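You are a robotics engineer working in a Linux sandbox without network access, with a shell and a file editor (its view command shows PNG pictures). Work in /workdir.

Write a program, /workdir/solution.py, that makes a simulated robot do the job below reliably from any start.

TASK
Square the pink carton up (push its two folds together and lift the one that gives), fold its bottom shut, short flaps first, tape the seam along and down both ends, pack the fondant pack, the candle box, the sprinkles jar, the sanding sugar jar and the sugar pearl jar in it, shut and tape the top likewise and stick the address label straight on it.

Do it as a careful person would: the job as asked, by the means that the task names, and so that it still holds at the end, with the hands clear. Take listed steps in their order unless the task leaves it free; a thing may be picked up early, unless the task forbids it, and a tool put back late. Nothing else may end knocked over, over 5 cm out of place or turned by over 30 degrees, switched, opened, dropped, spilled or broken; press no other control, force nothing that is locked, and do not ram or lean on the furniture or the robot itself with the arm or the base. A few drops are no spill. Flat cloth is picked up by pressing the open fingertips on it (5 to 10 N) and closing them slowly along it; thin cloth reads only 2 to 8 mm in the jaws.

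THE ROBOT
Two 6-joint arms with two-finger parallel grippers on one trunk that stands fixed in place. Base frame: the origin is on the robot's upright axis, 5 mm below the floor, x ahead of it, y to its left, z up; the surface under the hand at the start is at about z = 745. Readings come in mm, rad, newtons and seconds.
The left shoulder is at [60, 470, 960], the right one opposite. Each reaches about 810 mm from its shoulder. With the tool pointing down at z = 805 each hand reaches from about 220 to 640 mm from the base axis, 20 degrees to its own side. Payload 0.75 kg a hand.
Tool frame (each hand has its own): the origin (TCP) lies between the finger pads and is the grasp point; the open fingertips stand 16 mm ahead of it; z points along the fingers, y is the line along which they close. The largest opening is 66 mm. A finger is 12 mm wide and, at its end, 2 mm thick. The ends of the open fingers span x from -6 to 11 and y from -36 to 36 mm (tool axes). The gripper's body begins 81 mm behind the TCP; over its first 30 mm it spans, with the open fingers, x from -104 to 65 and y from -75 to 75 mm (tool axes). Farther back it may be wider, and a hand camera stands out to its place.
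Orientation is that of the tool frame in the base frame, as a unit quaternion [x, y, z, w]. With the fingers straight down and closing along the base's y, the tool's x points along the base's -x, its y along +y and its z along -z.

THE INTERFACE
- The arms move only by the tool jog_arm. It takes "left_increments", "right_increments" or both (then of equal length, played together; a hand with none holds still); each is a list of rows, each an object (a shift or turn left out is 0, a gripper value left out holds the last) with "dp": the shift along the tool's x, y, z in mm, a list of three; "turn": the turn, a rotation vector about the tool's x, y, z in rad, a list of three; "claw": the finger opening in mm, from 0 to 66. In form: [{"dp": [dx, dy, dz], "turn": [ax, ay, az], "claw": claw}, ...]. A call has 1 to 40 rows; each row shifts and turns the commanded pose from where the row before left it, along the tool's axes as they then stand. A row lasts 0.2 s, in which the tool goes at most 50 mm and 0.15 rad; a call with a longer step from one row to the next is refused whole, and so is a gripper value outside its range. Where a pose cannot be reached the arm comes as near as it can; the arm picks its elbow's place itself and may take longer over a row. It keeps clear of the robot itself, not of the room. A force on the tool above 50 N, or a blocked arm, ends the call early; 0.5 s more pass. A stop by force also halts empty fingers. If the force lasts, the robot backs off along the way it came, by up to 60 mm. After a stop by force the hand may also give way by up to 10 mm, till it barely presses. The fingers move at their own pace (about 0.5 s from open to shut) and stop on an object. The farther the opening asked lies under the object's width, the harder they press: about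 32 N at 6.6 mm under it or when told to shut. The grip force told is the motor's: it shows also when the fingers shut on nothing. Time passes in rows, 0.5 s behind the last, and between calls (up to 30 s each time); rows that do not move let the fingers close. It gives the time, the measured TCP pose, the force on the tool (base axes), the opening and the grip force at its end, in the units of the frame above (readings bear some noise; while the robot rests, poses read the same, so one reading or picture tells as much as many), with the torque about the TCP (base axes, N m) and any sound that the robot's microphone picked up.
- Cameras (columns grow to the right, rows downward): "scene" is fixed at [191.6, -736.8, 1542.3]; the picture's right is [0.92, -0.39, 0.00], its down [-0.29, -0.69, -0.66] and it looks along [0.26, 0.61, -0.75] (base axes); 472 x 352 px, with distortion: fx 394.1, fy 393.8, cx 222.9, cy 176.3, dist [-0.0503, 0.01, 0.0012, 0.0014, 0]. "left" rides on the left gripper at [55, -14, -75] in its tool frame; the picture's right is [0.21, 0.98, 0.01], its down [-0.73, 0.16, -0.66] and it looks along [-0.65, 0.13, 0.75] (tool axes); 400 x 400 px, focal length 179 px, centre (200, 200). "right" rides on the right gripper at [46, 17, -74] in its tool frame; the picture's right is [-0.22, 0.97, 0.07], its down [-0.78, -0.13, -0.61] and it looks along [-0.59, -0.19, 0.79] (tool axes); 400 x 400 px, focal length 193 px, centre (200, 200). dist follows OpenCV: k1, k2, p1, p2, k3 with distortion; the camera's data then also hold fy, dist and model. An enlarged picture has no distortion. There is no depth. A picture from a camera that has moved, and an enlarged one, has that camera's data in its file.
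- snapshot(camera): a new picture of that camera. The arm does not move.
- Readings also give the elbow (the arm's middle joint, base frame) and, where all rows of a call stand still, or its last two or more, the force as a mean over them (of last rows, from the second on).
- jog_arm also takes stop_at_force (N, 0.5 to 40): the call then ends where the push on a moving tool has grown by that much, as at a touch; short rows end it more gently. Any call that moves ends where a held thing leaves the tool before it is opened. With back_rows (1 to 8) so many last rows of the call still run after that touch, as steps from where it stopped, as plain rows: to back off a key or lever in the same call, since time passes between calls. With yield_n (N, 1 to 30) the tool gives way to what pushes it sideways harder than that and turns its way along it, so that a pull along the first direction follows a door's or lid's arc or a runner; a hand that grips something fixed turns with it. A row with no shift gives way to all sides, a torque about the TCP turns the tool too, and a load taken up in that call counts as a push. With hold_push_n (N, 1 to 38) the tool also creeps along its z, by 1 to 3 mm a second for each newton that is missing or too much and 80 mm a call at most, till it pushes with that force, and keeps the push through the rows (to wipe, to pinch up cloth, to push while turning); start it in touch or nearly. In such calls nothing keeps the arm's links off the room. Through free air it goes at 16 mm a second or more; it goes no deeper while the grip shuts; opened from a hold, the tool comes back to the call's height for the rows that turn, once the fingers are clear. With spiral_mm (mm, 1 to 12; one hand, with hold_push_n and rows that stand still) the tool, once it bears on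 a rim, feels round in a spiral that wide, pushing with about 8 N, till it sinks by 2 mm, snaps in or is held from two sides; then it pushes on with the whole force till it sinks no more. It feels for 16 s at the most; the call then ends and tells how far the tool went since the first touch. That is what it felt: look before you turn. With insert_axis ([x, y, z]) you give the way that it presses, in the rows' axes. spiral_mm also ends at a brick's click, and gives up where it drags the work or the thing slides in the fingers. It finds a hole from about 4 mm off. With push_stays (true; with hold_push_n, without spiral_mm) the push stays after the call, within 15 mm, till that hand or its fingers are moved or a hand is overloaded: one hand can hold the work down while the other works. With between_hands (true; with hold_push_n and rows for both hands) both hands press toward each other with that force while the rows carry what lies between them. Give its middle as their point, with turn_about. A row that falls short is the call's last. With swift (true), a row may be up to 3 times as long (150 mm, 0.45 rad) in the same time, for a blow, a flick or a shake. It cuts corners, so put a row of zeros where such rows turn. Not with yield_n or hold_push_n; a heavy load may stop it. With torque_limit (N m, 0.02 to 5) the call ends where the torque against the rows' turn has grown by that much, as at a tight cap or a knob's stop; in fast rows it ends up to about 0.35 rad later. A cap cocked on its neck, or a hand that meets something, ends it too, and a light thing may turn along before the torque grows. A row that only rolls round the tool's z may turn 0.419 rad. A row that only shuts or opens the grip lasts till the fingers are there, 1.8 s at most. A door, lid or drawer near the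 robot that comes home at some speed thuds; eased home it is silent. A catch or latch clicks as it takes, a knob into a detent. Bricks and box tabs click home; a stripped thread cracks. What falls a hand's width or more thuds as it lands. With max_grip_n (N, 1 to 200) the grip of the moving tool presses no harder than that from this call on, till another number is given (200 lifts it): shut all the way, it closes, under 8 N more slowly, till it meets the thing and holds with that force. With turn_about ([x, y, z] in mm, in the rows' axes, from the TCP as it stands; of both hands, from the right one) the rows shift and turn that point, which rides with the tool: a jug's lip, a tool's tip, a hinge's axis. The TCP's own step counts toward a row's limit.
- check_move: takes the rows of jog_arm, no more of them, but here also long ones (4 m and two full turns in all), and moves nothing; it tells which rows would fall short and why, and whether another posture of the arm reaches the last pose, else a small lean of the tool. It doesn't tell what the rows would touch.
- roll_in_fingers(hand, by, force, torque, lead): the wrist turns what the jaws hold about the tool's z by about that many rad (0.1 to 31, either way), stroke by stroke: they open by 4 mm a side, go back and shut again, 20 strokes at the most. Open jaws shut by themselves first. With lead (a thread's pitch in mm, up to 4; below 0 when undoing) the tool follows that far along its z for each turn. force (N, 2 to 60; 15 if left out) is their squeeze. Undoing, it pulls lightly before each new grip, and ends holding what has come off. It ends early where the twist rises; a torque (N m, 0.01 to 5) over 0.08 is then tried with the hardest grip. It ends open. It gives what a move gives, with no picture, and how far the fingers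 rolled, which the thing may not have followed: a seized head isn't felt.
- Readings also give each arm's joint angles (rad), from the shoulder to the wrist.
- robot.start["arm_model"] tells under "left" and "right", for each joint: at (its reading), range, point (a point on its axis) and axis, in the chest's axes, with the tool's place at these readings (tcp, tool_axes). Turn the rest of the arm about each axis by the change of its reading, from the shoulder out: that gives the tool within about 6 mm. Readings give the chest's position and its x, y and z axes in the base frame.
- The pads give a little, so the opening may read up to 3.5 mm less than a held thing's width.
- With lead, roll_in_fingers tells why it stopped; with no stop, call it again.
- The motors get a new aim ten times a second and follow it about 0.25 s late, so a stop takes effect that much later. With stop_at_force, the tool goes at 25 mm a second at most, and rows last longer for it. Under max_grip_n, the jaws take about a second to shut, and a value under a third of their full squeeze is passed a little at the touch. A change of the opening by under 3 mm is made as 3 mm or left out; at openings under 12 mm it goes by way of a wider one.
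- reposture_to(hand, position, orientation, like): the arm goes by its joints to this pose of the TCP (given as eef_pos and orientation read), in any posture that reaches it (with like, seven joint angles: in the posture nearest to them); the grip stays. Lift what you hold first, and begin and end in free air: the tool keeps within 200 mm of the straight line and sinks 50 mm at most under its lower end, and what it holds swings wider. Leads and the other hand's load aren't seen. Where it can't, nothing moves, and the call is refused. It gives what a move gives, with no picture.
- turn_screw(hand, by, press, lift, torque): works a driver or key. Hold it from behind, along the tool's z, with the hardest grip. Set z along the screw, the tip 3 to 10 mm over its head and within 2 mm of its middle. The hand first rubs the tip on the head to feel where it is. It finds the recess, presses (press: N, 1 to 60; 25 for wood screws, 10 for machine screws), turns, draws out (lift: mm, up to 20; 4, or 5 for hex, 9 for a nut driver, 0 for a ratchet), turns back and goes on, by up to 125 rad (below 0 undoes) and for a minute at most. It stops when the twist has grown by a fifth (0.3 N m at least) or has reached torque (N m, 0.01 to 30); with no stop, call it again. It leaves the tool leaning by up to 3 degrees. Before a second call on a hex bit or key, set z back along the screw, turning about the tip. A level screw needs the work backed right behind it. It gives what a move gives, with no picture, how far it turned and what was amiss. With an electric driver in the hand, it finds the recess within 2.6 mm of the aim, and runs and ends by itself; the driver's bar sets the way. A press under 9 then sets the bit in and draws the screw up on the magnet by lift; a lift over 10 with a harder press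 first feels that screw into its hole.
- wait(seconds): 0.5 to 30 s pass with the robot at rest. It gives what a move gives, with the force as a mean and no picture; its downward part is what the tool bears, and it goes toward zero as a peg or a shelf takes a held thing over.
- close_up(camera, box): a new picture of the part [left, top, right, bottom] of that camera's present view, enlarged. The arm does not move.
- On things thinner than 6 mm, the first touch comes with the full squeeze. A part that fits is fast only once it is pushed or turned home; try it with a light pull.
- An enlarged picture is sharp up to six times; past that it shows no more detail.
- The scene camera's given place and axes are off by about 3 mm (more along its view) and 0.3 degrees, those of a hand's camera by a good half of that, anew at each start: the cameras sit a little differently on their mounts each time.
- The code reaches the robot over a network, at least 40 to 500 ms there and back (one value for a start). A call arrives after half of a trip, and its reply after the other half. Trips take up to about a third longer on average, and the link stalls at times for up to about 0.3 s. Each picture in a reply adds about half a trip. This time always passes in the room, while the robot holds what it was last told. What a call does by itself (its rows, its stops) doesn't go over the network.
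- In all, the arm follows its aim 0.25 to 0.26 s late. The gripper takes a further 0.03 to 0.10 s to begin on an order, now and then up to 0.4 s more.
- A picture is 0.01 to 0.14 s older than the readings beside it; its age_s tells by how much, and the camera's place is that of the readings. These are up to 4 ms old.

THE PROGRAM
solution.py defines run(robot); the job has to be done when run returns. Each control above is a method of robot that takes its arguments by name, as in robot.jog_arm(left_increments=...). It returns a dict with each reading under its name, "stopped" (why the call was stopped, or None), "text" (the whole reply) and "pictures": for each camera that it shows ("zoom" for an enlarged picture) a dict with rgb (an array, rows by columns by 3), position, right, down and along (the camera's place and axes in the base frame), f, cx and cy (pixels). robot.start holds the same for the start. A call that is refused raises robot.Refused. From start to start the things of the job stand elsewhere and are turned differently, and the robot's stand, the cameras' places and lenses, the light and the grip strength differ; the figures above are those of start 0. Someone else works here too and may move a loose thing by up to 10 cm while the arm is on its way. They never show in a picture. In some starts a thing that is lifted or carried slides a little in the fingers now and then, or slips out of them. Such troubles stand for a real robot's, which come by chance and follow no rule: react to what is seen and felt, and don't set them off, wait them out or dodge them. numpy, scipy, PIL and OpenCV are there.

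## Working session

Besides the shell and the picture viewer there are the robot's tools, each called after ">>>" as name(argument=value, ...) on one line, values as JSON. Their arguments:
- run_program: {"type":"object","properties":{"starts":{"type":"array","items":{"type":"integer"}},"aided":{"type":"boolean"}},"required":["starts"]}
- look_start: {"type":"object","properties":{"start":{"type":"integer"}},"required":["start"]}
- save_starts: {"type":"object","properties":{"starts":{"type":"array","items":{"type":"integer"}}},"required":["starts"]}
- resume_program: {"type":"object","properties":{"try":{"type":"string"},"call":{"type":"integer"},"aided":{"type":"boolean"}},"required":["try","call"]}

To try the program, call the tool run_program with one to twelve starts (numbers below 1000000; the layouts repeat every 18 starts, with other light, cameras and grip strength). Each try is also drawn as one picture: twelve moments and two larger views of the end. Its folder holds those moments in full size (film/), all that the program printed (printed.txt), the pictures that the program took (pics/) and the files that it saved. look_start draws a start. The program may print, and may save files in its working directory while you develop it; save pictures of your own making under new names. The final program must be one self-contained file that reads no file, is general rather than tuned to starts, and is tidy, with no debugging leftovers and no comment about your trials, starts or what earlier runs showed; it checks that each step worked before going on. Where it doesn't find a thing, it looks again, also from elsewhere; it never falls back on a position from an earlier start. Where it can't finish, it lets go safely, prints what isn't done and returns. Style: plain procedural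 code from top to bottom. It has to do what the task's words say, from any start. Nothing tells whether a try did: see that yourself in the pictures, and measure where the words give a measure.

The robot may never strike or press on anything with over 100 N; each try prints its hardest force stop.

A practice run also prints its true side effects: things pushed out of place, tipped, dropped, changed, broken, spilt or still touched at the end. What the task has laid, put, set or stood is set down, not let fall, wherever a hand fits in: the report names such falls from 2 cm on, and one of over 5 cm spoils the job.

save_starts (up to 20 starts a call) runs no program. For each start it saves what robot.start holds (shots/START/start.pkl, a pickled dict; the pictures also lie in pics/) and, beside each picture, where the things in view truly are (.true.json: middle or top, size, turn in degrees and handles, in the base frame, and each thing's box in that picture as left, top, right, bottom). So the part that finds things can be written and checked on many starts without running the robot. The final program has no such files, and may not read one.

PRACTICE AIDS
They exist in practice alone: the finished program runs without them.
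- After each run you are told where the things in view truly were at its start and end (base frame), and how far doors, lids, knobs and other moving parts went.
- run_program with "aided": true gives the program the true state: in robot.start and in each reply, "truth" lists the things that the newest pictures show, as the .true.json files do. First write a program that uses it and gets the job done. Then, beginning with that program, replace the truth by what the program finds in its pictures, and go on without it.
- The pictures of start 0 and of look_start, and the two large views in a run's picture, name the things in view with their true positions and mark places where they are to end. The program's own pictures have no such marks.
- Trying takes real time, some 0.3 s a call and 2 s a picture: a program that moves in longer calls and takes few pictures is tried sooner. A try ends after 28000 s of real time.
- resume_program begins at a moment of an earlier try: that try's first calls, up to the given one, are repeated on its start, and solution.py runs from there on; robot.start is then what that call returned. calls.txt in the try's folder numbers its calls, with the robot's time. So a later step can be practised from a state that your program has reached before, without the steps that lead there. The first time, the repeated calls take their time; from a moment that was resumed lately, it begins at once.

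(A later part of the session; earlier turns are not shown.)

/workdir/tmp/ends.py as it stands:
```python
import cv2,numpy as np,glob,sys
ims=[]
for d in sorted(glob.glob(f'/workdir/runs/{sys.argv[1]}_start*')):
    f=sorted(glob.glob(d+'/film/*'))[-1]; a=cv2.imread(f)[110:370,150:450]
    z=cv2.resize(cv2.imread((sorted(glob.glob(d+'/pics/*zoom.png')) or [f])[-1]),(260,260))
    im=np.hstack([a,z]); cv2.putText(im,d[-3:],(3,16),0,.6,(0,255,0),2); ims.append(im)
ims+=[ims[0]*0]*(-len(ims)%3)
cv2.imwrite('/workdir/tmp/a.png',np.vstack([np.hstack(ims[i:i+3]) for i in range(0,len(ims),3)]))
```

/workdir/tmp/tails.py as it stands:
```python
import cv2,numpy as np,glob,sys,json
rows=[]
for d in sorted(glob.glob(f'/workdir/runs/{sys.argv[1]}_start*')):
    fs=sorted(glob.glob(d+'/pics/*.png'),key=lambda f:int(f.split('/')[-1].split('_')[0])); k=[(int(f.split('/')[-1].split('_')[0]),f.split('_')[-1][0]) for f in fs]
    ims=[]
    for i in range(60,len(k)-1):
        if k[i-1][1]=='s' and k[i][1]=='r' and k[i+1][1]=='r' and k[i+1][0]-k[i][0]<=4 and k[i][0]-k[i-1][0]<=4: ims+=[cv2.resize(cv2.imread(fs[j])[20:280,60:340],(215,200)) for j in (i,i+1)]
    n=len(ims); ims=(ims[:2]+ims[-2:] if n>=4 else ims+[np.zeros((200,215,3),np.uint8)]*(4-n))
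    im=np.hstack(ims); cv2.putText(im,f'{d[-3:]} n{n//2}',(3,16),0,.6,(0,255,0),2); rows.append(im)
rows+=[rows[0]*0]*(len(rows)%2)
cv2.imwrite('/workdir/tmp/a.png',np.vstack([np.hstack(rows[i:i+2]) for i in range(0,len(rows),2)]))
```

>>> run_program(starts=[241,242,243,244,245,246,247,248,249,250,251])

```text
start 241: the program ran to its end; ended at 1599 s after 765 calls; force stops 0; side effects: none; picture: runs/210_start241/film.png
truly, at the start (base frame, mm): pink carton middle [411.0, -173.0, 744.0], turned -92.0 degrees; fondant pack middle [413.0, 122.0, 758.0], turned -153.0 degrees; pink carton inside top [367.0, -172.0, 820.0], turned -92.0 degrees; candle box middle [309.0, 223.0, 754.0], turned 11.0 degrees; sprinkles jar middle [503.0, 12.0, 779.0], turned -62.0 degrees; sanding sugar jar middle [394.0, 273.0, 779.0], turned 174.0 degrees; sugar pearl jar middle [382.0, 28.0, 779.0], turned -52.0 degrees; address label middle [533.0, 121.0, 817.0], turned -92.0 degrees; pink carton left wall middle [412.0, -138.0, 750.0], turned to 2.0 degrees (shut 90.0, open 0.0); pink carton left bottom flap middle [327.0, -135.0, 750.0], turned to 0.0 degrees (shut 90.0, open 0.0); pink carton front bottom flap middle [322.0, -170.0, 744.0], turned to 0.0 degrees (shut 90.0, open 0.0); pink carton left top flap middle [497.0, -141.0, 750.0], turned to 0.0 degrees (shut 90.0, open 0.0); pink carton front top flap middle [500.0, -176.0, 744.0], turned to 0.0 degrees (shut 90.0, open 0.0); pink carton back wall middle [406.0, -323.0, 753.0], turned to 178.0 degrees (shut 90.0, open 0.0); pink carton back bottom flap middle [317.0, -320.0, 753.0], turned to 0.0 degrees (shut 90.0, open 0.0); pink carton back top flap middle [495.0, -326.0, 753.0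], turned to 0.0 degrees (shut 90.0, open 0.0)
truly, at the end (base frame, mm): pink carton middle [390.0, -236.0, 794.0], turned 166.0 degrees; address label middle [421.0, -148.0, 847.0], turned -105.0 degrees; pink carton front top flap middle [399.0, -200.0, 845.0], turned to 90.2 degrees (shut 90.0, open 0.0); pink carton right top flap middle [338.0, -144.0, 841.0], turned to 90.0 degrees (shut 90.0, open 0.0); pink carton back top flap middle [420.0, -125.0, 845.0], turned to 90.3 degrees (shut 90.0, open 0.0); pink carton back wall middle [430.0, -88.0, 794.0], turned to 89.4 degrees (shut 90.0, open 0.0); label feeder middle [559.0, 120.0, 779.0], turned -92.0 degrees; pink carton right wall middle [301.0, -134.0, 794.0], turned to 90.6 degrees (shut 90.0, open 0.0); pink carton left top flap middle [481.0, -180.0, 841.0], turned to 90.0 degrees (shut 90.0, open 0.0); blue tape gun middle [406.0, -553.0, 771.0], turned -5.0 degrees; pink carton left wall middle [518.0, -190.0, 794.0], turned to 90.6 degrees (shut 90.0, open 0.0)
truly, parts that move: pink carton left wall turns from 90 (shut) to 0 (open) degrees: 2 at the start, 2 to 135 on the way, 90.6 at the end; pink carton left bottom flap turns from 90 (shut) to 0 (open) degrees: 0 at the start, -0.3 to 104.2 on the way, 89.7 at the end; pink carton front bottom flap turns from 90 (shut) to 0 (open) degrees: 0 at the start, -1.4 to 90.3 on the way, 90 at the end; pink carton left top flap turns from 90 (shut) to 0 (open) degrees: 0 at the start, -93.1 to 102.3 on the way, 90 at the end; pink carton front top flap turns from 90 (shut) to 0 (open) degrees: 0 at the start, -98.5 to 90.3 on the way, 90.2 at the end; pink carton back wall turns from 90 (shut) to 0 (open) degrees: 178 at the start, 45 to 178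 on the way, 89.4 at the end; pink carton back bottom flap turns from 90 (shut) to 0 (open) degrees: 0 at the start, -2.1 to 90.3 on the way, 90 at the end; pink carton back top flap turns from 90 (shut) to 0 (open) degrees: 0 at the start, -111.3 to 90.3 on the way, 90.3 at the end
The carton is packed, taped and labelled.

start 242: the program ran to its end; ended at 1301 s after 771 calls; force stops 0; side effects: none; picture: runs/210_start242/film.png
truly, at the start (base frame, mm): fondant pack middle [339.0, -40.0, 760.0], turned -94.0 degrees; pink carton inside top [484.0, -271.0, 821.0], turned -98.0 degrees; candle box middle [327.0, 94.0, 755.0], turned 73.0 degrees; sprinkles jar middle [426.0, 39.0, 780.0], turned 176.0 degrees; sanding sugar jar middle [406.0, -61.0, 780.0], turned -87.0 degrees; sugar pearl jar middle [475.0, 134.0, 780.0], turned 33.0 degrees; address label middle [574.0, -16.0, 818.0], turned -116.0 degrees; pink carton left bottom flap middle [449.0, -231.0, 751.0], turned to 0.0 degrees (shut 90.0, open 0.0); pink carton front bottom flap middle [440.0, -265.0, 745.0], turned to 0.0 degrees (shut 90.0, open 0.0); pink carton left wall middle [533.0, -242.0, 751.0], turned to 2.0 degrees (shut 90.0, open 0.0); pink carton back bottom flap middle [419.0, -413.0, 754.0], turned to 0.0 degrees (shut 90.0, open 0.0); pink carton back wall middle [507.0, -426.0, 754.0], turned to 178.0 degrees (shut 90.0, open 0.0); pink carton left top flap middle [617.0, -254.0, 751.0], turned to 0.0 degrees (shut 90.0, open 0.0); pink carton front top flap middle [616.0, -289.0, 745.0], turned to 0.0 degrees (shut 90.0, open 0.0); pink carton back top flap middle [595.0, -438.0, 754.0], turned to 0.0 degrees (shut 90.0, open 0.0); label feeder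 middle [597.0, -27.0, 780.0], turned -116.0 degrees
truly, at the end (base frame, mm): pink carton middle [398.0, -241.0, 795.0], turned 165.0 degrees; address label middle [436.0, -148.0, 848.0], turned -103.0 degrees; pink carton front top flap middle [408.0, -204.0, 846.0], turned to 90.2 degrees (shut 90.0, open 0.0); pink carton right top flap middle [348.0, -149.0, 842.0], turned to 90.0 degrees (shut 90.0, open 0.0); pink carton back top flap middle [431.0, -130.0, 846.0], turned to 90.3 degrees (shut 90.0, open 0.0); pink carton back wall middle [441.0, -93.0, 795.0], turned to 88.5 degrees (shut 90.0, open 0.0); pink carton right wall middle [311.0, -138.0, 795.0], turned to 91.5 degrees (shut 90.0, open 0.0); pink carton left top flap middle [491.0, -185.0, 842.0], turned to 90.0 degrees (shut 90.0, open 0.0); label feeder middle [597.0, -27.0, 780.0], turned -116.0 degrees; pink carton left wall middle [528.0, -196.0, 795.0], turned to 91.5 degrees (shut 90.0, open 0.0)
truly, parts that move: pink carton left bottom flap turns from 90 (shut) to 0 (open) degrees: 0 at the start, -0.1 to 105.1 on the way, 89.7 at the end; pink carton front bottom flap turns from 90 (shut) to 0 (open) degrees: 0 at the start, -0.3 to 90.3 on the way, 90 at the end; pink carton left wall turns from 90 (shut) to 0 (open) degrees: 2 at the start, 2 to 135 on the way, 91.5 at the end; pink carton back bottom flap turns from 90 (shut) to 0 (open) degrees: 0 at the start, -1.4 to 90.3 on the way, 90 at the end; pink carton back wall turns from 90 (shut) to 0 (open) degrees: 178 at the start, 45 to 178 on the way, 88.5 at the end; pink carton left top flap turns from 90 (shut) to 0 (open) degrees: 0 at the start, -92.6 to 103.2 on the way, 90 at the end; pink carton front top flap turns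 from 90 (shut) to 0 (open) degrees: 0 at the start, -100.9 to 90.3 on the way, 90.2 at the end; pink carton back top flap turns from 90 (shut) to 0 (open) degrees: 0 at the start, -109.6 to 90.3 on the way, 90.3 at the end
The carton is packed, taped and labelled.

start 243: the program ran to its end; ended at 1441 s after 708 calls; force stops 0; side effects: none; picture: runs/210_start243/film.png
truly, at the start (base frame, mm): pink carton middle [425.0, -63.0, 740.0], turned -88.0 degrees; fondant pack middle [375.0, 172.0, 755.0], turned -84.0 degrees; pink carton inside top [380.0, -64.0, 817.0], turned -88.0 degrees; candle box middle [498.0, 151.0, 751.0], turned 51.0 degrees; sprinkles jar middle [570.0, 39.0, 773.0], turned 97.0 degrees; sanding sugar jar middle [391.0, 340.0, 773.0], turned 51.0 degrees; sugar pearl jar middle [522.0, 279.0, 773.0], turned 36.0 degrees; address label middle [623.0, 199.0, 814.0], turned -99.0 degrees; pink carton left bottom flap middle [339.0, -31.0, 747.0], turned to 0.0 degrees (shut 90.0, open 0.0); pink carton front bottom flap middle [336.0, -66.0, 740.0], turned to 0.0 degrees (shut 90.0, open 0.0); pink carton left wall middle [423.0, -28.0, 747.0], turned to 2.0 degrees (shut 90.0, open 0.0); pink carton back bottom flap middle [341.0, -216.0, 750.0], turned to 0.0 degrees (shut 90.0, open 0.0); pink carton back wall middle [430.0, -213.0, 750.0], turned to 178.0 degrees (shut 90.0, open 0.0); pink carton right bottom flap middle [346.0, -251.0, 743.0], turned to -0.0 degrees (shut 90.0, open 0.0); pink carton left top flap middle [508.0, -25.0, 747.0], turned to 0.0 degrees (shut 90.0, open 0.0); pink carton front top flap middle [513.0, -60.0, 740.0], turned to 0.0 degrees (shut 90.0, open 0.0)
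truly, at the end (base frame, mm): pink carton middle [409.0, -240.0, 791.0], turned 164.0 degrees; address label middle [444.0, -156.0, 844.0], turned -105.0 degrees; pink carton front top flap middle [420.0, -203.0, 842.0], turned to 90.2 degrees (shut 90.0, open 0.0); pink carton right top flap middle [362.0, -148.0, 838.0], turned to 90.0 degrees (shut 90.0, open 0.0); pink carton back top flap middle [447.0, -130.0, 842.0], turned to 90.3 degrees (shut 90.0, open 0.0); pink carton back wall middle [457.0, -93.0, 791.0], turned to 87.7 degrees (shut 90.0, open 0.0); pink carton right wall middle [326.0, -136.0, 791.0], turned to 92.3 degrees (shut 90.0, open 0.0); pink carton left top flap middle [505.0, -185.0, 838.0], turned to 90.0 degrees (shut 90.0, open 0.0); label feeder middle [649.0, 195.0, 776.0], turned -99.0 degrees; pink carton left wall middle [541.0, -197.0, 791.0], turned to 92.3 degrees (shut 90.0, open 0.0); blue tape gun middle [552.0, -464.0, 768.0], turned -17.0 degrees
truly, parts that move: pink carton left bottom flap turns from 90 (shut) to 0 (open) degrees: 0 at the start, -0.4 to 104.5 on the way, 89.7 at the end; pink carton front bottom flap turns from 90 (shut) to 0 (open) degrees: 0 at the start, -1.4 to 90.3 on the way, 90 at the end; pink carton left wall turns from 90 (shut) to 0 (open) degrees: 2 at the start, 2 to 135 on the way, 92.3 at the end; pink carton back bottom flap turns from 90 (shut) to 0 (open) degrees: 0 at the start, -3.3 to 90.3 on the way, 90 at the end; pink carton back wall turns from 90 (shut) to 0 (open) degrees: 178 at the start, 45 to 178 on the way, 87.7 at the end; pink carton right bottom flap turns from 90 (shut) to 0 (open) degrees: -0 at the start, -0 to 154.8 on the way, 89.7 at the end; pink carton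 left top flap turns from 90 (shut) to 0 (open) degrees: 0 at the start, -93.4 to 106.9 on the way, 90 at the end; pink carton front top flap turns from 90 (shut) to 0 (open) degrees: 0 at the start, -100.6 to 90.3 on the way, 90.2 at the end
The carton is packed, taped and labelled.

start 244: the program ran to its end; ended at 1396 s after 676 calls; force stops 0; side effects: none; picture: runs/210_start244/film.png
truly, at the start (base frame, mm): pink carton middle [330.0, -201.0, 743.0], turned -78.0 degrees; fondant pack middle [323.0, 197.0, 757.0], turned 49.0 degrees; pink carton inside top [287.0, -211.0, 819.0], turned -78.0 degrees; candle box middle [306.0, 61.0, 753.0], turned -154.0 degrees; sprinkles jar middle [407.0, -33.0, 778.0], turned 4.0 degrees; sanding sugar jar middle [307.0, -49.0, 778.0], turned -102.0 degrees; sugar pearl jar middle [388.0, 42.0, 778.0], turned 39.0 degrees; address label middle [443.0, 152.0, 816.0], turned -95.0 degrees; label feeder middle [469.0, 150.0, 778.0], turned -95.0 degrees; pink carton back wall middle [362.0, -348.0, 752.0], turned to 178.0 degrees (shut 90.0, open 0.0); pink carton back top flap middle [449.0, -329.0, 752.0], turned to 0.0 degrees (shut 90.0, open 0.0); pink carton front top flap middle [417.0, -182.0, 743.0], turned to 0.0 degrees (shut 90.0, open 0.0); pink carton left wall middle [323.0, -167.0, 749.0], turned to 2.0 degrees (shut 90.0, open 0.0); pink carton left top flap middle [406.0, -149.0, 749.0], turned to 0.0 degrees (shut 90.0, open 0.0); pink carton back bottom flap middle [275.0, -367.0, 752.0], turned to 0.0 degrees (shut 90.0, open 0.0); pink carton front bottom flap middle [243.0, -220.0, 743.0], turned to 0.0 degrees (shut 90.0, open 0.0)
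truly, at the end (base frame, mm): pink carton middle [339.0, -250.0, 793.0], turned 170.0 degrees; address label middle [354.0, -171.0, 846.0], turned -103.0 degrees; pink carton front top flap middle [345.0, -212.0, 844.0], turned to 90.3 degrees (shut 90.0, open 0.0); label feeder middle [469.0, 150.0, 778.0], turned -95.0 degrees; pink carton right top flap middle [282.0, -163.0, 840.0], turned to 90.0 degrees (shut 90.0, open 0.0); pink carton back top flap middle [365.0, -137.0, 844.0], turned to 90.3 degrees (shut 90.0, open 0.0); pink carton left top flap middle [428.0, -186.0, 840.0], turned to 90.0 degrees (shut 90.0, open 0.0); pink carton back wall middle [372.0, -99.0, 793.0], turned to 87.6 degrees (shut 90.0, open 0.0); pink carton right wall middle [245.0, -155.0, 793.0], turned to 92.4 degrees (shut 90.0, open 0.0); pink carton left wall middle [465.0, -194.0, 793.0], turned to 92.4 degrees (shut 90.0, open 0.0); blue tape gun middle [391.0, -631.0, 770.0], turned 56.0 degrees
truly, parts that move: pink carton back wall turns from 90 (shut) to 0 (open) degrees: 178 at the start, 45 to 178 on the way, 87.6 at the end; pink carton back top flap turns from 90 (shut) to 0 (open) degrees: 0 at the start, -106.9 to 90.3 on the way, 90.3 at the end; pink carton front top flap turns from 90 (shut) to 0 (open) degrees: 0 at the start, -101.4 to 90.3 on the way, 90.3 at the end; pink carton left wall turns from 90 (shut) to 0 (open) degrees: 2 at the start, 2 to 135 on the way, 92.4 at the end; pink carton left top flap turns from 90 (shut) to 0 (open) degrees: 0 at the start, -95.2 to 103.6 on the way, 90 at the end; pink carton back bottom flap turns from 90 (shut) to 0 (open) degrees: 0 at the start, -0.5 to 90.4 on the way, 90 at the end; pink carton front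 bottom flap turns from 90 (shut) to 0 (open) degrees: 0 at the start, -1.5 to 90.3 on the way, 90 at the end; pink carton left bottom flap turns from 90 (shut) to 0 (open) degrees: 0 at the start, 0 to 105.7 on the way, 89.7 at the end
The carton is packed, taped and labelled.

start 245: the program ran to its end; ended at 1173 s after 685 calls; force stops 0; side effects: none; picture: runs/210_start245/film.png
truly, at the start (base frame, mm): pink carton middle [394.0, -224.0, 737.0], turned -74.0 degrees; fondant pack middle [418.0, 166.0, 751.0], turned -23.0 degrees; pink carton inside top [351.0, -237.0, 813.0], turned -74.0 degrees; candle box middle [319.0, -23.0, 747.0], turned -115.0 degrees; sprinkles jar middle [515.0, -63.0, 767.0], turned 27.0 degrees; sanding sugar jar middle [628.0, -69.0, 767.0], turned 148.0 degrees; sugar pearl jar middle [419.0, -7.0, 767.0], turned 147.0 degrees; address label middle [549.0, 86.0, 810.0], turned -110.0 degrees; pink carton left bottom flap middle [302.0, -214.0, 743.0], turned to 0.0 degrees (shut 90.0, open 0.0); pink carton left wall middle [384.0, -191.0, 743.0], turned to 2.0 degrees (shut 90.0, open 0.0); pink carton front bottom flap middle [308.0, -249.0, 737.0], turned to 0.0 degrees (shut 90.0, open 0.0); pink carton left top flap middle [466.0, -167.0, 743.0], turned to 0.0 degrees (shut 90.0, open 0.0); pink carton front top flap middle [479.0, -200.0, 737.0], turned to 0.0 degrees (shut 90.0, open 0.0); pink carton back bottom flap middle [350.0, -393.0, 746.0], turned to 0.0 degrees (shut 90.0, open 0.0); pink carton back wall middle [435.0, -369.0, 746.0], turned to 178.0 degrees (shut 90.0, open 0.0); pink carton right bottom flap middle [363.0, -426.0, 739.0], turned to -0.0 degrees (shut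 90.0, open 0.0)
truly, at the end (base frame, mm): pink carton middle [397.0, -233.0, 787.0], turned 166.0 degrees; address label middle [425.0, -150.0, 840.0], turned -104.0 degrees; pink carton front top flap middle [406.0, -196.0, 838.0], turned to 90.2 degrees (shut 90.0, open 0.0); pink carton right top flap middle [347.0, -144.0, 834.0], turned to 90.0 degrees (shut 90.0, open 0.0); pink carton back top flap middle [431.0, -123.0, 838.0], turned to 90.3 degrees (shut 90.0, open 0.0); pink carton back wall middle [440.0, -85.0, 787.0], turned to 87.7 degrees (shut 90.0, open 0.0); pink carton right wall middle [310.0, -133.0, 787.0], turned to 92.3 degrees (shut 90.0, open 0.0); label feeder middle [574.0, 77.0, 772.0], turned -110.0 degrees; pink carton left top flap middle [491.0, -175.0, 834.0], turned to 90.0 degrees (shut 90.0, open 0.0); pink carton left wall middle [527.0, -186.0, 787.0], turned to 92.3 degrees (shut 90.0, open 0.0); blue tape gun middle [472.0, -633.0, 764.0], turned -25.0 degrees
truly, parts that move: pink carton left bottom flap turns from 90 (shut) to 0 (open) degrees: 0 at the start, 0 to 105.8 on the way, 89.7 at the end; pink carton left wall turns from 90 (shut) to 0 (open) degrees: 2 at the start, 2 to 135 on the way, 92.3 at the end; pink carton front bottom flap turns from 90 (shut) to 0 (open) degrees: 0 at the start, -1.2 to 90.3 on the way, 90 at the end; pink carton left top flap turns from 90 (shut) to 0 (open) degrees: 0 at the start, -93.6 to 110.5 on the way, 90 at the end; pink carton front top flap turns from 90 (shut) to 0 (open) degrees: 0 at the start, -98.9 to 90.3 on the way, 90.2 at the end; pink carton back bottom flap turns from 90 (shut) to 0 (open) degrees: 0 at the start, 0 to 90.3 on the way, 90 at the end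; pink carton back wall turns from 90 (shut) to 0 (open) degrees: 178 at the start, 45 to 178 on the way, 87.7 at the end; pink carton right bottom flap turns from 90 (shut) to 0 (open) degrees: -0 at the start, -0 to 156 on the way, 89.7 at the end
The carton is packed, taped and labelled.

start 246: the program ran to its end; ended at 1128 s after 665 calls; force stops 0; side effects: none; picture: runs/210_start246/film.png
truly, at the start (base frame, mm): fondant pack middle [287.0, 55.0, 759.0], turned -98.0 degrees; pink carton inside top [417.0, -257.0, 821.0], turned 12.0 degrees; candle box middle [417.0, 138.0, 754.0], turned 78.0 degrees; sprinkles jar middle [345.0, 232.0, 776.0], turned -41.0 degrees; sanding sugar jar middle [465.0, 9.0, 776.0], turned -91.0 degrees; sugar pearl jar middle [488.0, 251.0, 776.0], turned 85.0 degrees; address label middle [573.0, 36.0, 817.0], turned -93.0 degrees; label feeder middle [599.0, 35.0, 780.0], turned -93.0 degrees; pink carton left top flap middle [356.0, -138.0, 750.0], turned to 0.0 degrees (shut 90.0, open 0.0); pink carton left wall middle [373.0, -221.0, 750.0], turned to 2.0 degrees (shut 90.0, open 0.0); pink carton front top flap middle [389.0, -127.0, 744.0], turned to 0.0 degrees (shut 90.0, open 0.0); pink carton back top flap middle [536.0, -96.0, 753.0], turned to 0.0 degrees (shut 90.0, open 0.0); pink carton left bottom flap middle [391.0, -304.0, 750.0], turned to 0.0 degrees (shut 90.0, open 0.0); pink carton front bottom flap middle [426.0, -301.0, 744.0], turned to 0.0 degrees (shut 90.0, open 0.0); pink carton back wall middle [554.0, -183.0, 753.0], turned to 178.0 degrees (shut 90.0, open 0.0); pink carton back bottom flap middle [572.0, -270.0, 753.0], turned to 0.0 degrees (shut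 90.0, open 0.0)
truly, at the end (base frame, mm): pink carton middle [389.0, -246.0, 794.0], turned 167.0 degrees; address label middle [411.0, -171.0, 848.0], turned -105.0 degrees; pink carton front top flap middle [397.0, -209.0, 845.0], turned to 90.2 degrees (shut 90.0, open 0.0); pink carton right top flap middle [337.0, -157.0, 841.0], turned to 90.0 degrees (shut 90.0, open 0.0); pink carton back top flap middle [420.0, -135.0, 845.0], turned to 90.3 degrees (shut 90.0, open 0.0); pink carton right wall middle [300.0, -147.0, 794.0], turned to 92.3 degrees (shut 90.0, open 0.0); pink carton back wall middle [429.0, -98.0, 794.0], turned to 87.7 degrees (shut 90.0, open 0.0); pink carton left top flap middle [481.0, -187.0, 841.0], turned to 90.0 degrees (shut 90.0, open 0.0); label feeder middle [599.0, 35.0, 780.0], turned -93.0 degrees; pink carton left wall middle [518.0, -197.0, 794.0], turned to 92.3 degrees (shut 90.0, open 0.0)
truly, parts that move: pink carton left top flap turns from 90 (shut) to 0 (open) degrees: 0 at the start, -92.6 to 107.4 on the way, 90 at the end; pink carton left wall turns from 90 (shut) to 0 (open) degrees: 2 at the start, 2 to 135 on the way, 92.3 at the end; pink carton front top flap turns from 90 (shut) to 0 (open) degrees: 0 at the start, -100.1 to 90.3 on the way, 90.2 at the end; pink carton back top flap turns from 90 (shut) to 0 (open) degrees: 0 at the start, -106.3 to 90.3 on the way, 90.3 at the end; pink carton left bottom flap turns from 90 (shut) to 0 (open) degrees: 0 at the start, -0.9 to 105.9 on the way, 89.7 at the end; pink carton front bottom flap turns from 90 (shut) to 0 (open) degrees: 0 at the start, -1.5 to 90.3 on the way, 90 at the end; pink carton back wall turns from 90 (shut) to 0 (open) degrees: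 178 at the start, 45 to 178 on the way, 87.7 at the end; pink carton back bottom flap turns from 90 (shut) to 0 (open) degrees: 0 at the start, -2.6 to 90.4 on the way, 90 at the end
The carton is packed, taped and labelled.

start 247: the program ran to its end; ended at 1482 s after 693 calls; force stops 0; side effects: none; picture: runs/210_start247/film.png
truly, at the start (base frame, mm): pink carton middle [523.0, -225.0, 737.0], turned -85.0 degrees; fondant pack middle [323.0, 158.0, 751.0], turned 14.0 degrees; pink carton inside top [478.0, -229.0, 813.0], turned -85.0 degrees; candle box middle [331.0, -73.0, 748.0], turned 103.0 degrees; sprinkles jar middle [430.0, -16.0, 772.0], turned -144.0 degrees; sanding sugar jar middle [472.0, 183.0, 772.0], turned 99.0 degrees; sugar pearl jar middle [385.0, 69.0, 772.0], turned -135.0 degrees; address label middle [540.0, 48.0, 810.0], turned -82.0 degrees; pink carton left bottom flap middle [435.0, -197.0, 743.0], turned to 0.0 degrees (shut 90.0, open 0.0); pink carton front bottom flap middle [434.0, -232.0, 737.0], turned to 0.0 degrees (shut 90.0, open 0.0); pink carton left wall middle [520.0, -190.0, 743.0], turned to 2.0 degrees (shut 90.0, open 0.0); label feeder middle [566.0, 52.0, 772.0], turned -82.0 degrees; pink carton back bottom flap middle [446.0, -382.0, 746.0], turned to 0.0 degrees (shut 90.0, open 0.0); pink carton back wall middle [535.0, -375.0, 746.0], turned to 178.0 degrees (shut 90.0, open 0.0); pink carton left top flap middle [604.0, -183.0, 743.0], turned to 0.0 degrees (shut 90.0, open 0.0); pink carton front top flap middle [611.0, -218.0, 737.0], turned to 0.0 degrees (shut 90.0, open 0.0)
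truly, at the end (base frame, mm): pink carton middle [400.0, -244.0, 787.0], turned 164.0 degrees; address label middle [426.0, -169.0, 840.0], turned -104.0 degrees; pink carton front top flap middle [410.0, -207.0, 838.0], turned to 90.2 degrees (shut 90.0, open 0.0); pink carton right top flap middle [352.0, -153.0, 834.0], turned to 89.9 degrees (shut 90.0, open 0.0); pink carton back top flap middle [437.0, -135.0, 838.0], turned to 90.3 degrees (shut 90.0, open 0.0); pink carton back wall middle [447.0, -98.0, 787.0], turned to 87.6 degrees (shut 90.0, open 0.0); pink carton right wall middle [316.0, -141.0, 787.0], turned to 92.4 degrees (shut 90.0, open 0.0); label feeder middle [566.0, 52.0, 772.0], turned -82.0 degrees; pink carton left top flap middle [495.0, -189.0, 834.0], turned to 89.9 degrees (shut 90.0, open 0.0); pink carton left wall middle [531.0, -201.0, 787.0], turned to 92.4 degrees (shut 90.0, open 0.0)
truly, parts that move: pink carton left bottom flap turns from 90 (shut) to 0 (open) degrees: 0 at the start, -0.1 to 106.4 on the way, 89.7 at the end; pink carton front bottom flap turns from 90 (shut) to 0 (open) degrees: 0 at the start, -0.8 to 90.3 on the way, 90 at the end; pink carton left wall turns from 90 (shut) to 0 (open) degrees: 2 at the start, 2 to 135 on the way, 92.4 at the end; pink carton back bottom flap turns from 90 (shut) to 0 (open) degrees: 0 at the start, -2.5 to 90.3 on the way, 90 at the end; pink carton back wall turns from 90 (shut) to 0 (open) degrees: 178 at the start, 45 to 178 on the way, 87.6 at the end; pink carton left top flap turns from 90 (shut) to 0 (open) degrees: 0 at the start, -94.5 to 103 on the way, 89.9 at the end; pink carton front top flap turns from 90 (shut) to 0 (open) degrees: 0 at the start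, -98.5 to 90.3 on the way, 90.2 at the end; pink carton back top flap turns from 90 (shut) to 0 (open) degrees: 0 at the start, -110.5 to 90.3 on the way, 90.3 at the end
The carton is packed, taped and labelled.

start 248: the program ran to its end; ended at 1371 s after 665 calls; force stops 0; side effects: none; picture: runs/210_start248/film.png
truly, at the start (base frame, mm): pink carton middle [473.0, -90.0, 732.0], turned -79.0 degrees; fondant pack middle [280.0, 221.0, 746.0], turned -92.0 degrees; pink carton inside top [429.0, -98.0, 809.0], turned -79.0 degrees; candle box middle [330.0, 49.0, 742.0], turned -164.0 degrees; sprinkles jar middle [558.0, 77.0, 764.0], turned 86.0 degrees; sanding sugar jar middle [363.0, 173.0, 764.0], turned -157.0 degrees; sugar pearl jar middle [389.0, 277.0, 764.0], turned -97.0 degrees; address label middle [533.0, 176.0, 806.0], turned -84.0 degrees; pink carton left bottom flap middle [383.0, -71.0, 739.0], turned to 0.0 degrees (shut 90.0, open 0.0); pink carton front bottom flap middle [385.0, -106.0, 732.0], turned to 0.0 degrees (shut 90.0, open 0.0); pink carton back bottom flap middle [413.0, -254.0, 742.0], turned to 0.0 degrees (shut 90.0, open 0.0); pink carton left wall middle [466.0, -56.0, 739.0], turned to 2.0 degrees (shut 90.0, open 0.0); pink carton back wall middle [500.0, -237.0, 742.0], turned to 178.0 degrees (shut 90.0, open 0.0); pink carton left top flap middle [550.0, -40.0, 739.0], turned to 0.0 degrees (shut 90.0, open 0.0); pink carton front top flap middle [560.0, -74.0, 732.0], turned to 0.0 degrees (shut 90.0, open 0.0); label feeder middle [558.0, 179.0, 768.0], turned -84.0 degrees
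truly, at the end (base frame, mm): pink carton middle [385.0, -238.0, 783.0], turned 165.0 degrees; address label middle [416.0, -150.0, 836.0], turned -105.0 degrees; pink carton front top flap middle [395.0, -201.0, 834.0], turned to 90.2 degrees (shut 90.0, open 0.0); pink carton right top flap middle [335.0, -146.0, 830.0], turned to 90.0 degrees (shut 90.0, open 0.0); pink carton back top flap middle [418.0, -127.0, 834.0], turned to 90.3 degrees (shut 90.0, open 0.0); pink carton back wall middle [428.0, -90.0, 783.0], turned to 88.8 degrees (shut 90.0, open 0.0); label feeder middle [558.0, 179.0, 768.0], turned -84.0 degrees; pink carton right wall middle [299.0, -135.0, 783.0], turned to 91.2 degrees (shut 90.0, open 0.0); pink carton left top flap middle [478.0, -182.0, 830.0], turned to 90.0 degrees (shut 90.0, open 0.0); pink carton left wall middle [515.0, -193.0, 783.0], turned to 91.2 degrees (shut 90.0, open 0.0); blue tape gun middle [530.0, -516.0, 760.0], turned 13.0 degrees
truly, parts that move: pink carton left bottom flap turns from 90 (shut) to 0 (open) degrees: 0 at the start, -0.3 to 105.4 on the way, 89.7 at the end; pink carton front bottom flap turns from 90 (shut) to 0 (open) degrees: 0 at the start, 0 to 90.3 on the way, 90 at the end; pink carton back bottom flap turns from 90 (shut) to 0 (open) degrees: 0 at the start, -1.6 to 90.3 on the way, 90 at the end; pink carton left wall turns from 90 (shut) to 0 (open) degrees: 2 at the start, 2 to 135 on the way, 91.2 at the end; pink carton back wall turns from 90 (shut) to 0 (open) degrees: 178 at the start, 45 to 178 on the way, 88.8 at the end; pink carton left top flap turns from 90 (shut) to 0 (open) degrees: 0 at the start, -94 to 108.1 on the way, 90 at the end; pink carton front top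 flap turns from 90 (shut) to 0 (open) degrees: 0 at the start, -98.4 to 90.3 on the way, 90.2 at the end; pink carton back top flap turns from 90 (shut) to 0 (open) degrees: 0 at the start, -110 to 90.3 on the way, 90.3 at the end
The carton is packed, taped and labelled.

start 249: the program ran to its end; ended at 1268 s after 759 calls; force stops 0; side effects: none; picture: runs/210_start249/film.png
truly, at the start (base frame, mm): pink carton middle [485.0, -225.0, 734.0], turned -107.0 degrees; fondant pack middle [389.0, 227.0, 749.0], turned 123.0 degrees; pink carton inside top [442.0, -212.0, 811.0], turned -107.0 degrees; candle box middle [366.0, 110.0, 744.0], turned 145.0 degrees; sprinkles jar middle [599.0, 181.0, 768.0], turned -33.0 degrees; sanding sugar jar middle [572.0, -87.0, 768.0], turned 169.0 degrees; sugar pearl jar middle [514.0, -96.0, 768.0], turned -19.0 degrees; address label middle [595.0, 52.0, 807.0], turned -94.0 degrees; label feeder middle [621.0, 50.0, 770.0], turned -94.0 degrees; pink carton left bottom flap middle [413.0, -166.0, 741.0], turned to 0.0 degrees (shut 90.0, open 0.0); pink carton front bottom flap middle [400.0, -199.0, 734.0], turned to 0.0 degrees (shut 90.0, open 0.0); pink carton back bottom flap middle [356.0, -342.0, 743.0], turned to 0.0 degrees (shut 90.0, open 0.0); pink carton left wall middle [495.0, -191.0, 741.0], turned to 2.0 degrees (shut 90.0, open 0.0); pink carton right bottom flap middle [350.0, -377.0, 737.0], turned to -0.0 degrees (shut 90.0, open 0.0); pink carton back wall middle [441.0, -368.0, 743.0], turned to 178.0 degrees (shut 90.0, open 0.0); pink carton right wall middle [431.0, -402.0, 737.0], turned to 2.0 degrees (shut 90.0, open 0.0)
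truly, at the end (base frame, mm): pink carton middle [402.0, -243.0, 785.0], turned 166.0 degrees; address label middle [433.0, -143.0, 837.0], turned -103.0 degrees; pink carton front top flap middle [411.0, -205.0, 835.0], turned to 90.2 degrees (shut 90.0, open 0.0); pink carton right top flap middle [351.0, -152.0, 831.0], turned to 90.0 degrees (shut 90.0, open 0.0); pink carton back top flap middle [434.0, -132.0, 835.0], turned to 90.3 degrees (shut 90.0, open 0.0); pink carton back wall middle [443.0, -94.0, 785.0], turned to 88.2 degrees (shut 90.0, open 0.0); pink carton right wall middle [314.0, -142.0, 785.0], turned to 91.8 degrees (shut 90.0, open 0.0); pink carton left top flap middle [495.0, -185.0, 831.0], turned to 90.0 degrees (shut 90.0, open 0.0); label feeder middle [621.0, 50.0, 770.0], turned -94.0 degrees; pink carton left wall middle [531.0, -195.0, 785.0], turned to 91.8 degrees (shut 90.0, open 0.0); blue tape gun middle [486.0, -618.0, 761.0], turned 21.0 degrees
truly, parts that move: pink carton left bottom flap turns from 90 (shut) to 0 (open) degrees: 0 at the start, -0.3 to 104.8 on the way, 89.7 at the end; pink carton front bottom flap turns from 90 (shut) to 0 (open) degrees: 0 at the start, -0.6 to 90.3 on the way, 90 at the end; pink carton back bottom flap turns from 90 (shut) to 0 (open) degrees: 0 at the start, -1.7 to 90.3 on the way, 90 at the end; pink carton left wall turns from 90 (shut) to 0 (open) degrees: 2 at the start, 2 to 135 on the way, 91.8 at the end; pink carton right bottom flap turns from 90 (shut) to 0 (open) degrees: -0 at the start, -0 to 156.6 on the way, 89.7 at the end; pink carton back wall turns from 90 (shut) to 0 (open) degrees: 178 at the start, 45 to 178 on the way, 88.2 at the end; pink carton right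 wall turns from 90 (shut) to 0 (open) degrees: 2 at the start, 2 to 135 on the way, 91.8 at the end; pink carton back top flap turns from 90 (shut) to 0 (open) degrees: 0 at the start, -110.2 to 90.3 on the way, 90.3 at the end
The carton is packed, taped and labelled.

start 250: the program ran to its end; ended at 1311 s after 667 calls; force stops 0; side effects: none; picture: runs/210_start250/film.png
truly, at the start (base frame, mm): pink carton middle [411.0, -195.0, 749.0], turned -95.0 degrees; fondant pack middle [431.0, 40.0, 764.0], turned -167.0 degrees; pink carton inside top [367.0, -191.0, 826.0], turned -95.0 degrees; candle box middle [553.0, 25.0, 759.0], turned 20.0 degrees; sprinkles jar middle [324.0, 0.0, 781.0], turned 46.0 degrees; sanding sugar jar middle [340.0, 153.0, 781.0], turned -125.0 degrees; sugar pearl jar middle [424.0, 273.0, 781.0], turned -120.0 degrees; address label middle [548.0, 162.0, 822.0], turned -95.0 degrees; pink carton left bottom flap middle [330.0, -152.0, 755.0], turned to 0.0 degrees (shut 90.0, open 0.0); pink carton front bottom flap middle [323.0, -187.0, 749.0], turned to 0.0 degrees (shut 90.0, open 0.0); pink carton left wall middle [414.0, -160.0, 755.0], turned to 2.0 degrees (shut 90.0, open 0.0); pink carton left top flap middle [499.0, -167.0, 755.0], turned to 0.0 degrees (shut 90.0, open 0.0); label feeder middle [574.0, 160.0, 785.0], turned -95.0 degrees; pink carton back bottom flap middle [309.0, -336.0, 758.0], turned to 0.0 degrees (shut 90.0, open 0.0); pink carton front top flap middle [500.0, -203.0, 749.0], turned to 0.0 degrees (shut 90.0, open 0.0); pink carton back wall middle [398.0, -344.0, 758.0], turned to 178.0 degrees (shut 90.0, open 0.0)
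truly, at the end (base frame, mm): pink carton middle [397.0, -248.0, 799.0], turned 162.0 degrees; address label middle [435.0, -164.0, 852.0], turned -106.0 degrees; pink carton front top flap middle [409.0, -211.0, 850.0], turned to 90.2 degrees (shut 90.0, open 0.0); pink carton right top flap middle [353.0, -154.0, 846.0], turned to 90.0 degrees (shut 90.0, open 0.0); pink carton back top flap middle [437.0, -139.0, 850.0], turned to 90.3 degrees (shut 90.0, open 0.0); pink carton right wall middle [317.0, -141.0, 799.0], turned to 91.7 degrees (shut 90.0, open 0.0); pink carton back wall middle [449.0, -103.0, 799.0], turned to 88.3 degrees (shut 90.0, open 0.0); label feeder middle [574.0, 160.0, 785.0], turned -96.0 degrees; pink carton left top flap middle [494.0, -197.0, 846.0], turned to 90.0 degrees (shut 90.0, open 0.0); pink carton left wall middle [530.0, -209.0, 799.0], turned to 91.7 degrees (shut 90.0, open 0.0)
truly, parts that move: pink carton left bottom flap turns from 90 (shut) to 0 (open) degrees: 0 at the start, -0.6 to 105.3 on the way, 89.7 at the end; pink carton front bottom flap turns from 90 (shut) to 0 (open) degrees: 0 at the start, -1.4 to 90.4 on the way, 90 at the end; pink carton left wall turns from 90 (shut) to 0 (open) degrees: 2 at the start, 2 to 135 on the way, 91.7 at the end; pink carton left top flap turns from 90 (shut) to 0 (open) degrees: 0 at the start, -93.3 to 108.2 on the way, 90 at the end; pink carton back bottom flap turns from 90 (shut) to 0 (open) degrees: 0 at the start, -0.6 to 90.3 on the way, 90 at the end; pink carton front top flap turns from 90 (shut) to 0 (open) degrees: 0 at the start, -99.9 to 90.3 on the way, 90.2 at the end; pink carton back wall turns from 90 (shut) to 0 (open) degrees: 178 at the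 start, 45 to 178 on the way, 88.3 at the end; pink carton right bottom flap turns from 90 (shut) to 0 (open) degrees: -0 at the start, -0 to 160 on the way, 89.7 at the end
The carton is packed, taped and labelled.

start 251: the program ran to its end; ended at 1131 s after 639 calls; force stops 0; side effects: none; picture: runs/210_start251/film.png
truly, at the start (base frame, mm): pink carton middle [375.0, -167.0, 735.0], turned -69.0 degrees; fondant pack middle [277.0, 55.0, 749.0], turned -88.0 degrees; pink carton inside top [333.0, -182.0, 812.0], turned -69.0 degrees; candle box middle [285.0, 232.0, 746.0], turned 36.0 degrees; sprinkles jar middle [388.0, 297.0, 767.0], turned -170.0 degrees; sanding sugar jar middle [401.0, 43.0, 767.0], turned 103.0 degrees; sugar pearl jar middle [505.0, 5.0, 767.0], turned -114.0 degrees; address label middle [545.0, 165.0, 808.0], turned -98.0 degrees; pink carton left wall middle [363.0, -134.0, 742.0], turned to 2.0 degrees (shut 90.0, open 0.0); pink carton left bottom flap middle [283.0, -164.0, 742.0], turned to 0.0 degrees (shut 90.0, open 0.0); pink carton front bottom flap middle [292.0, -198.0, 735.0], turned to 0.0 degrees (shut 90.0, open 0.0); pink carton left top flap middle [442.0, -104.0, 742.0], turned to 0.0 degrees (shut 90.0, open 0.0); pink carton front top flap middle [458.0, -135.0, 735.0], turned to 0.0 degrees (shut 90.0, open 0.0); pink carton back wall middle [428.0, -307.0, 744.0], turned to 178.0 degrees (shut 90.0, open 0.0); pink carton back bottom flap middle [345.0, -338.0, 744.0], turned to 0.0 degrees (shut 90.0, open 0.0); pink carton back top flap middle [511.0, -276.0, 744.0], turned to 0.0 degrees (shut 90.0, open 0.0)
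truly, at the end (base frame, mm): pink carton middle [395.0, -248.0, 786.0], turned 164.0 degrees; address label middle [437.0, -156.0, 838.0], turned -105.0 degrees; pink carton front top flap middle [405.0, -211.0, 836.0], turned to 90.2 degrees (shut 90.0, open 0.0); pink carton right top flap middle [347.0, -157.0, 832.0], turned to 90.0 degrees (shut 90.0, open 0.0); pink carton back top flap middle [432.0, -139.0, 836.0], turned to 90.3 degrees (shut 90.0, open 0.0); pink carton back wall middle [442.0, -102.0, 786.0], turned to 87.7 degrees (shut 90.0, open 0.0); pink carton right wall middle [311.0, -145.0, 786.0], turned to 92.3 degrees (shut 90.0, open 0.0); label feeder middle [570.0, 161.0, 771.0], turned -98.0 degrees; pink carton left top flap middle [490.0, -193.0, 832.0], turned to 90.0 degrees (shut 90.0, open 0.0); blue tape gun middle [458.0, -564.0, 762.0], turned -29.0 degrees; pink carton left wall middle [526.0, -205.0, 786.0], turned to 92.3 degrees (shut 90.0, open 0.0)
truly, parts that move: pink carton left wall turns from 90 (shut) to 0 (open) degrees: 2 at the start, 2 to 135 on the way, 92.3 at the end; pink carton left bottom flap turns from 90 (shut) to 0 (open) degrees: 0 at the start, -0.9 to 104.6 on the way, 89.7 at the end; pink carton front bottom flap turns from 90 (shut) to 0 (open) degrees: 0 at the start, -1.3 to 90.3 on the way, 90 at the end; pink carton left top flap turns from 90 (shut) to 0 (open) degrees: 0 at the start, -92.4 to 108.3 on the way, 90 at the end; pink carton front top flap turns from 90 (shut) to 0 (open) degrees: 0 at the start, -102 to 90.3 on the way, 90.2 at the end; pink carton back wall turns from 90 (shut) to 0 (open) degrees: 178 at the start, 45 to 178 on the way, 87.7 at the end; pink carton back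 bottom flap turns from 90 (shut) to 0 (open) degrees: 0 at the start, -1.3 to 90.3 on the way, 90 at the end; pink carton back top flap turns from 90 (shut) to 0 (open) degrees: 0 at the start, -109.2 to 90.3 on the way, 90.3 at the end
The carton is packed, taped and labelled.
```

```bash
cd /workdir; python3 tmp/ends.py '2[01][09]' ; ls -d runs/2[01][09]_start* | tr '\n' ' '; sed -i "s#sorted(glob.glob(f'/workdir/runs/{sys.argv\[1\]}_start\*'))#sorted(d for r in sys.argv[1:] for d in glob.glob(f'/workdir/runs/{r}_start*'))#" tmp/ends.py tmp/tails.py; python3 tmp/ends.py 209 210 && cp tmp/a.png tmp/ends210.png; python3 tmp/tails.py 209 210 && cp tmp/a.png tmp/tails210.png; head -5 runs/210_start241/calls.txt; grep -ihE "thud|slip|left the|leaves" runs/209_*/calls.txt runs/210_*/calls.txt | head
```

```text
runs/200_start225 runs/209_start240 runs/210_start241 runs/210_start242 runs/210_start243 runs/210_start244 runs/210_start245 runs/210_start246 runs/210_start247 runs/210_start248 runs/210_start249 runs/210_start250 runs/210_start251 1 1.0 s reposture_to
2 2.1 s reposture_to
3 2.6 s snapshot
4 3.2 s snapshot
5 3.8 s snapshotTraceback (most recent call last):
  File "/workdir/tmp/ends.py", line 4, in <module>
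    f=sorted(glob.glob(d+'/film/*'))[-1]; a=cv2.imread(f)[110:370,150:450]
      ~~~~~~~~~~~~~~~~~~~~~~~~~~~~~~^^^^
IndexError: list index out of range
```

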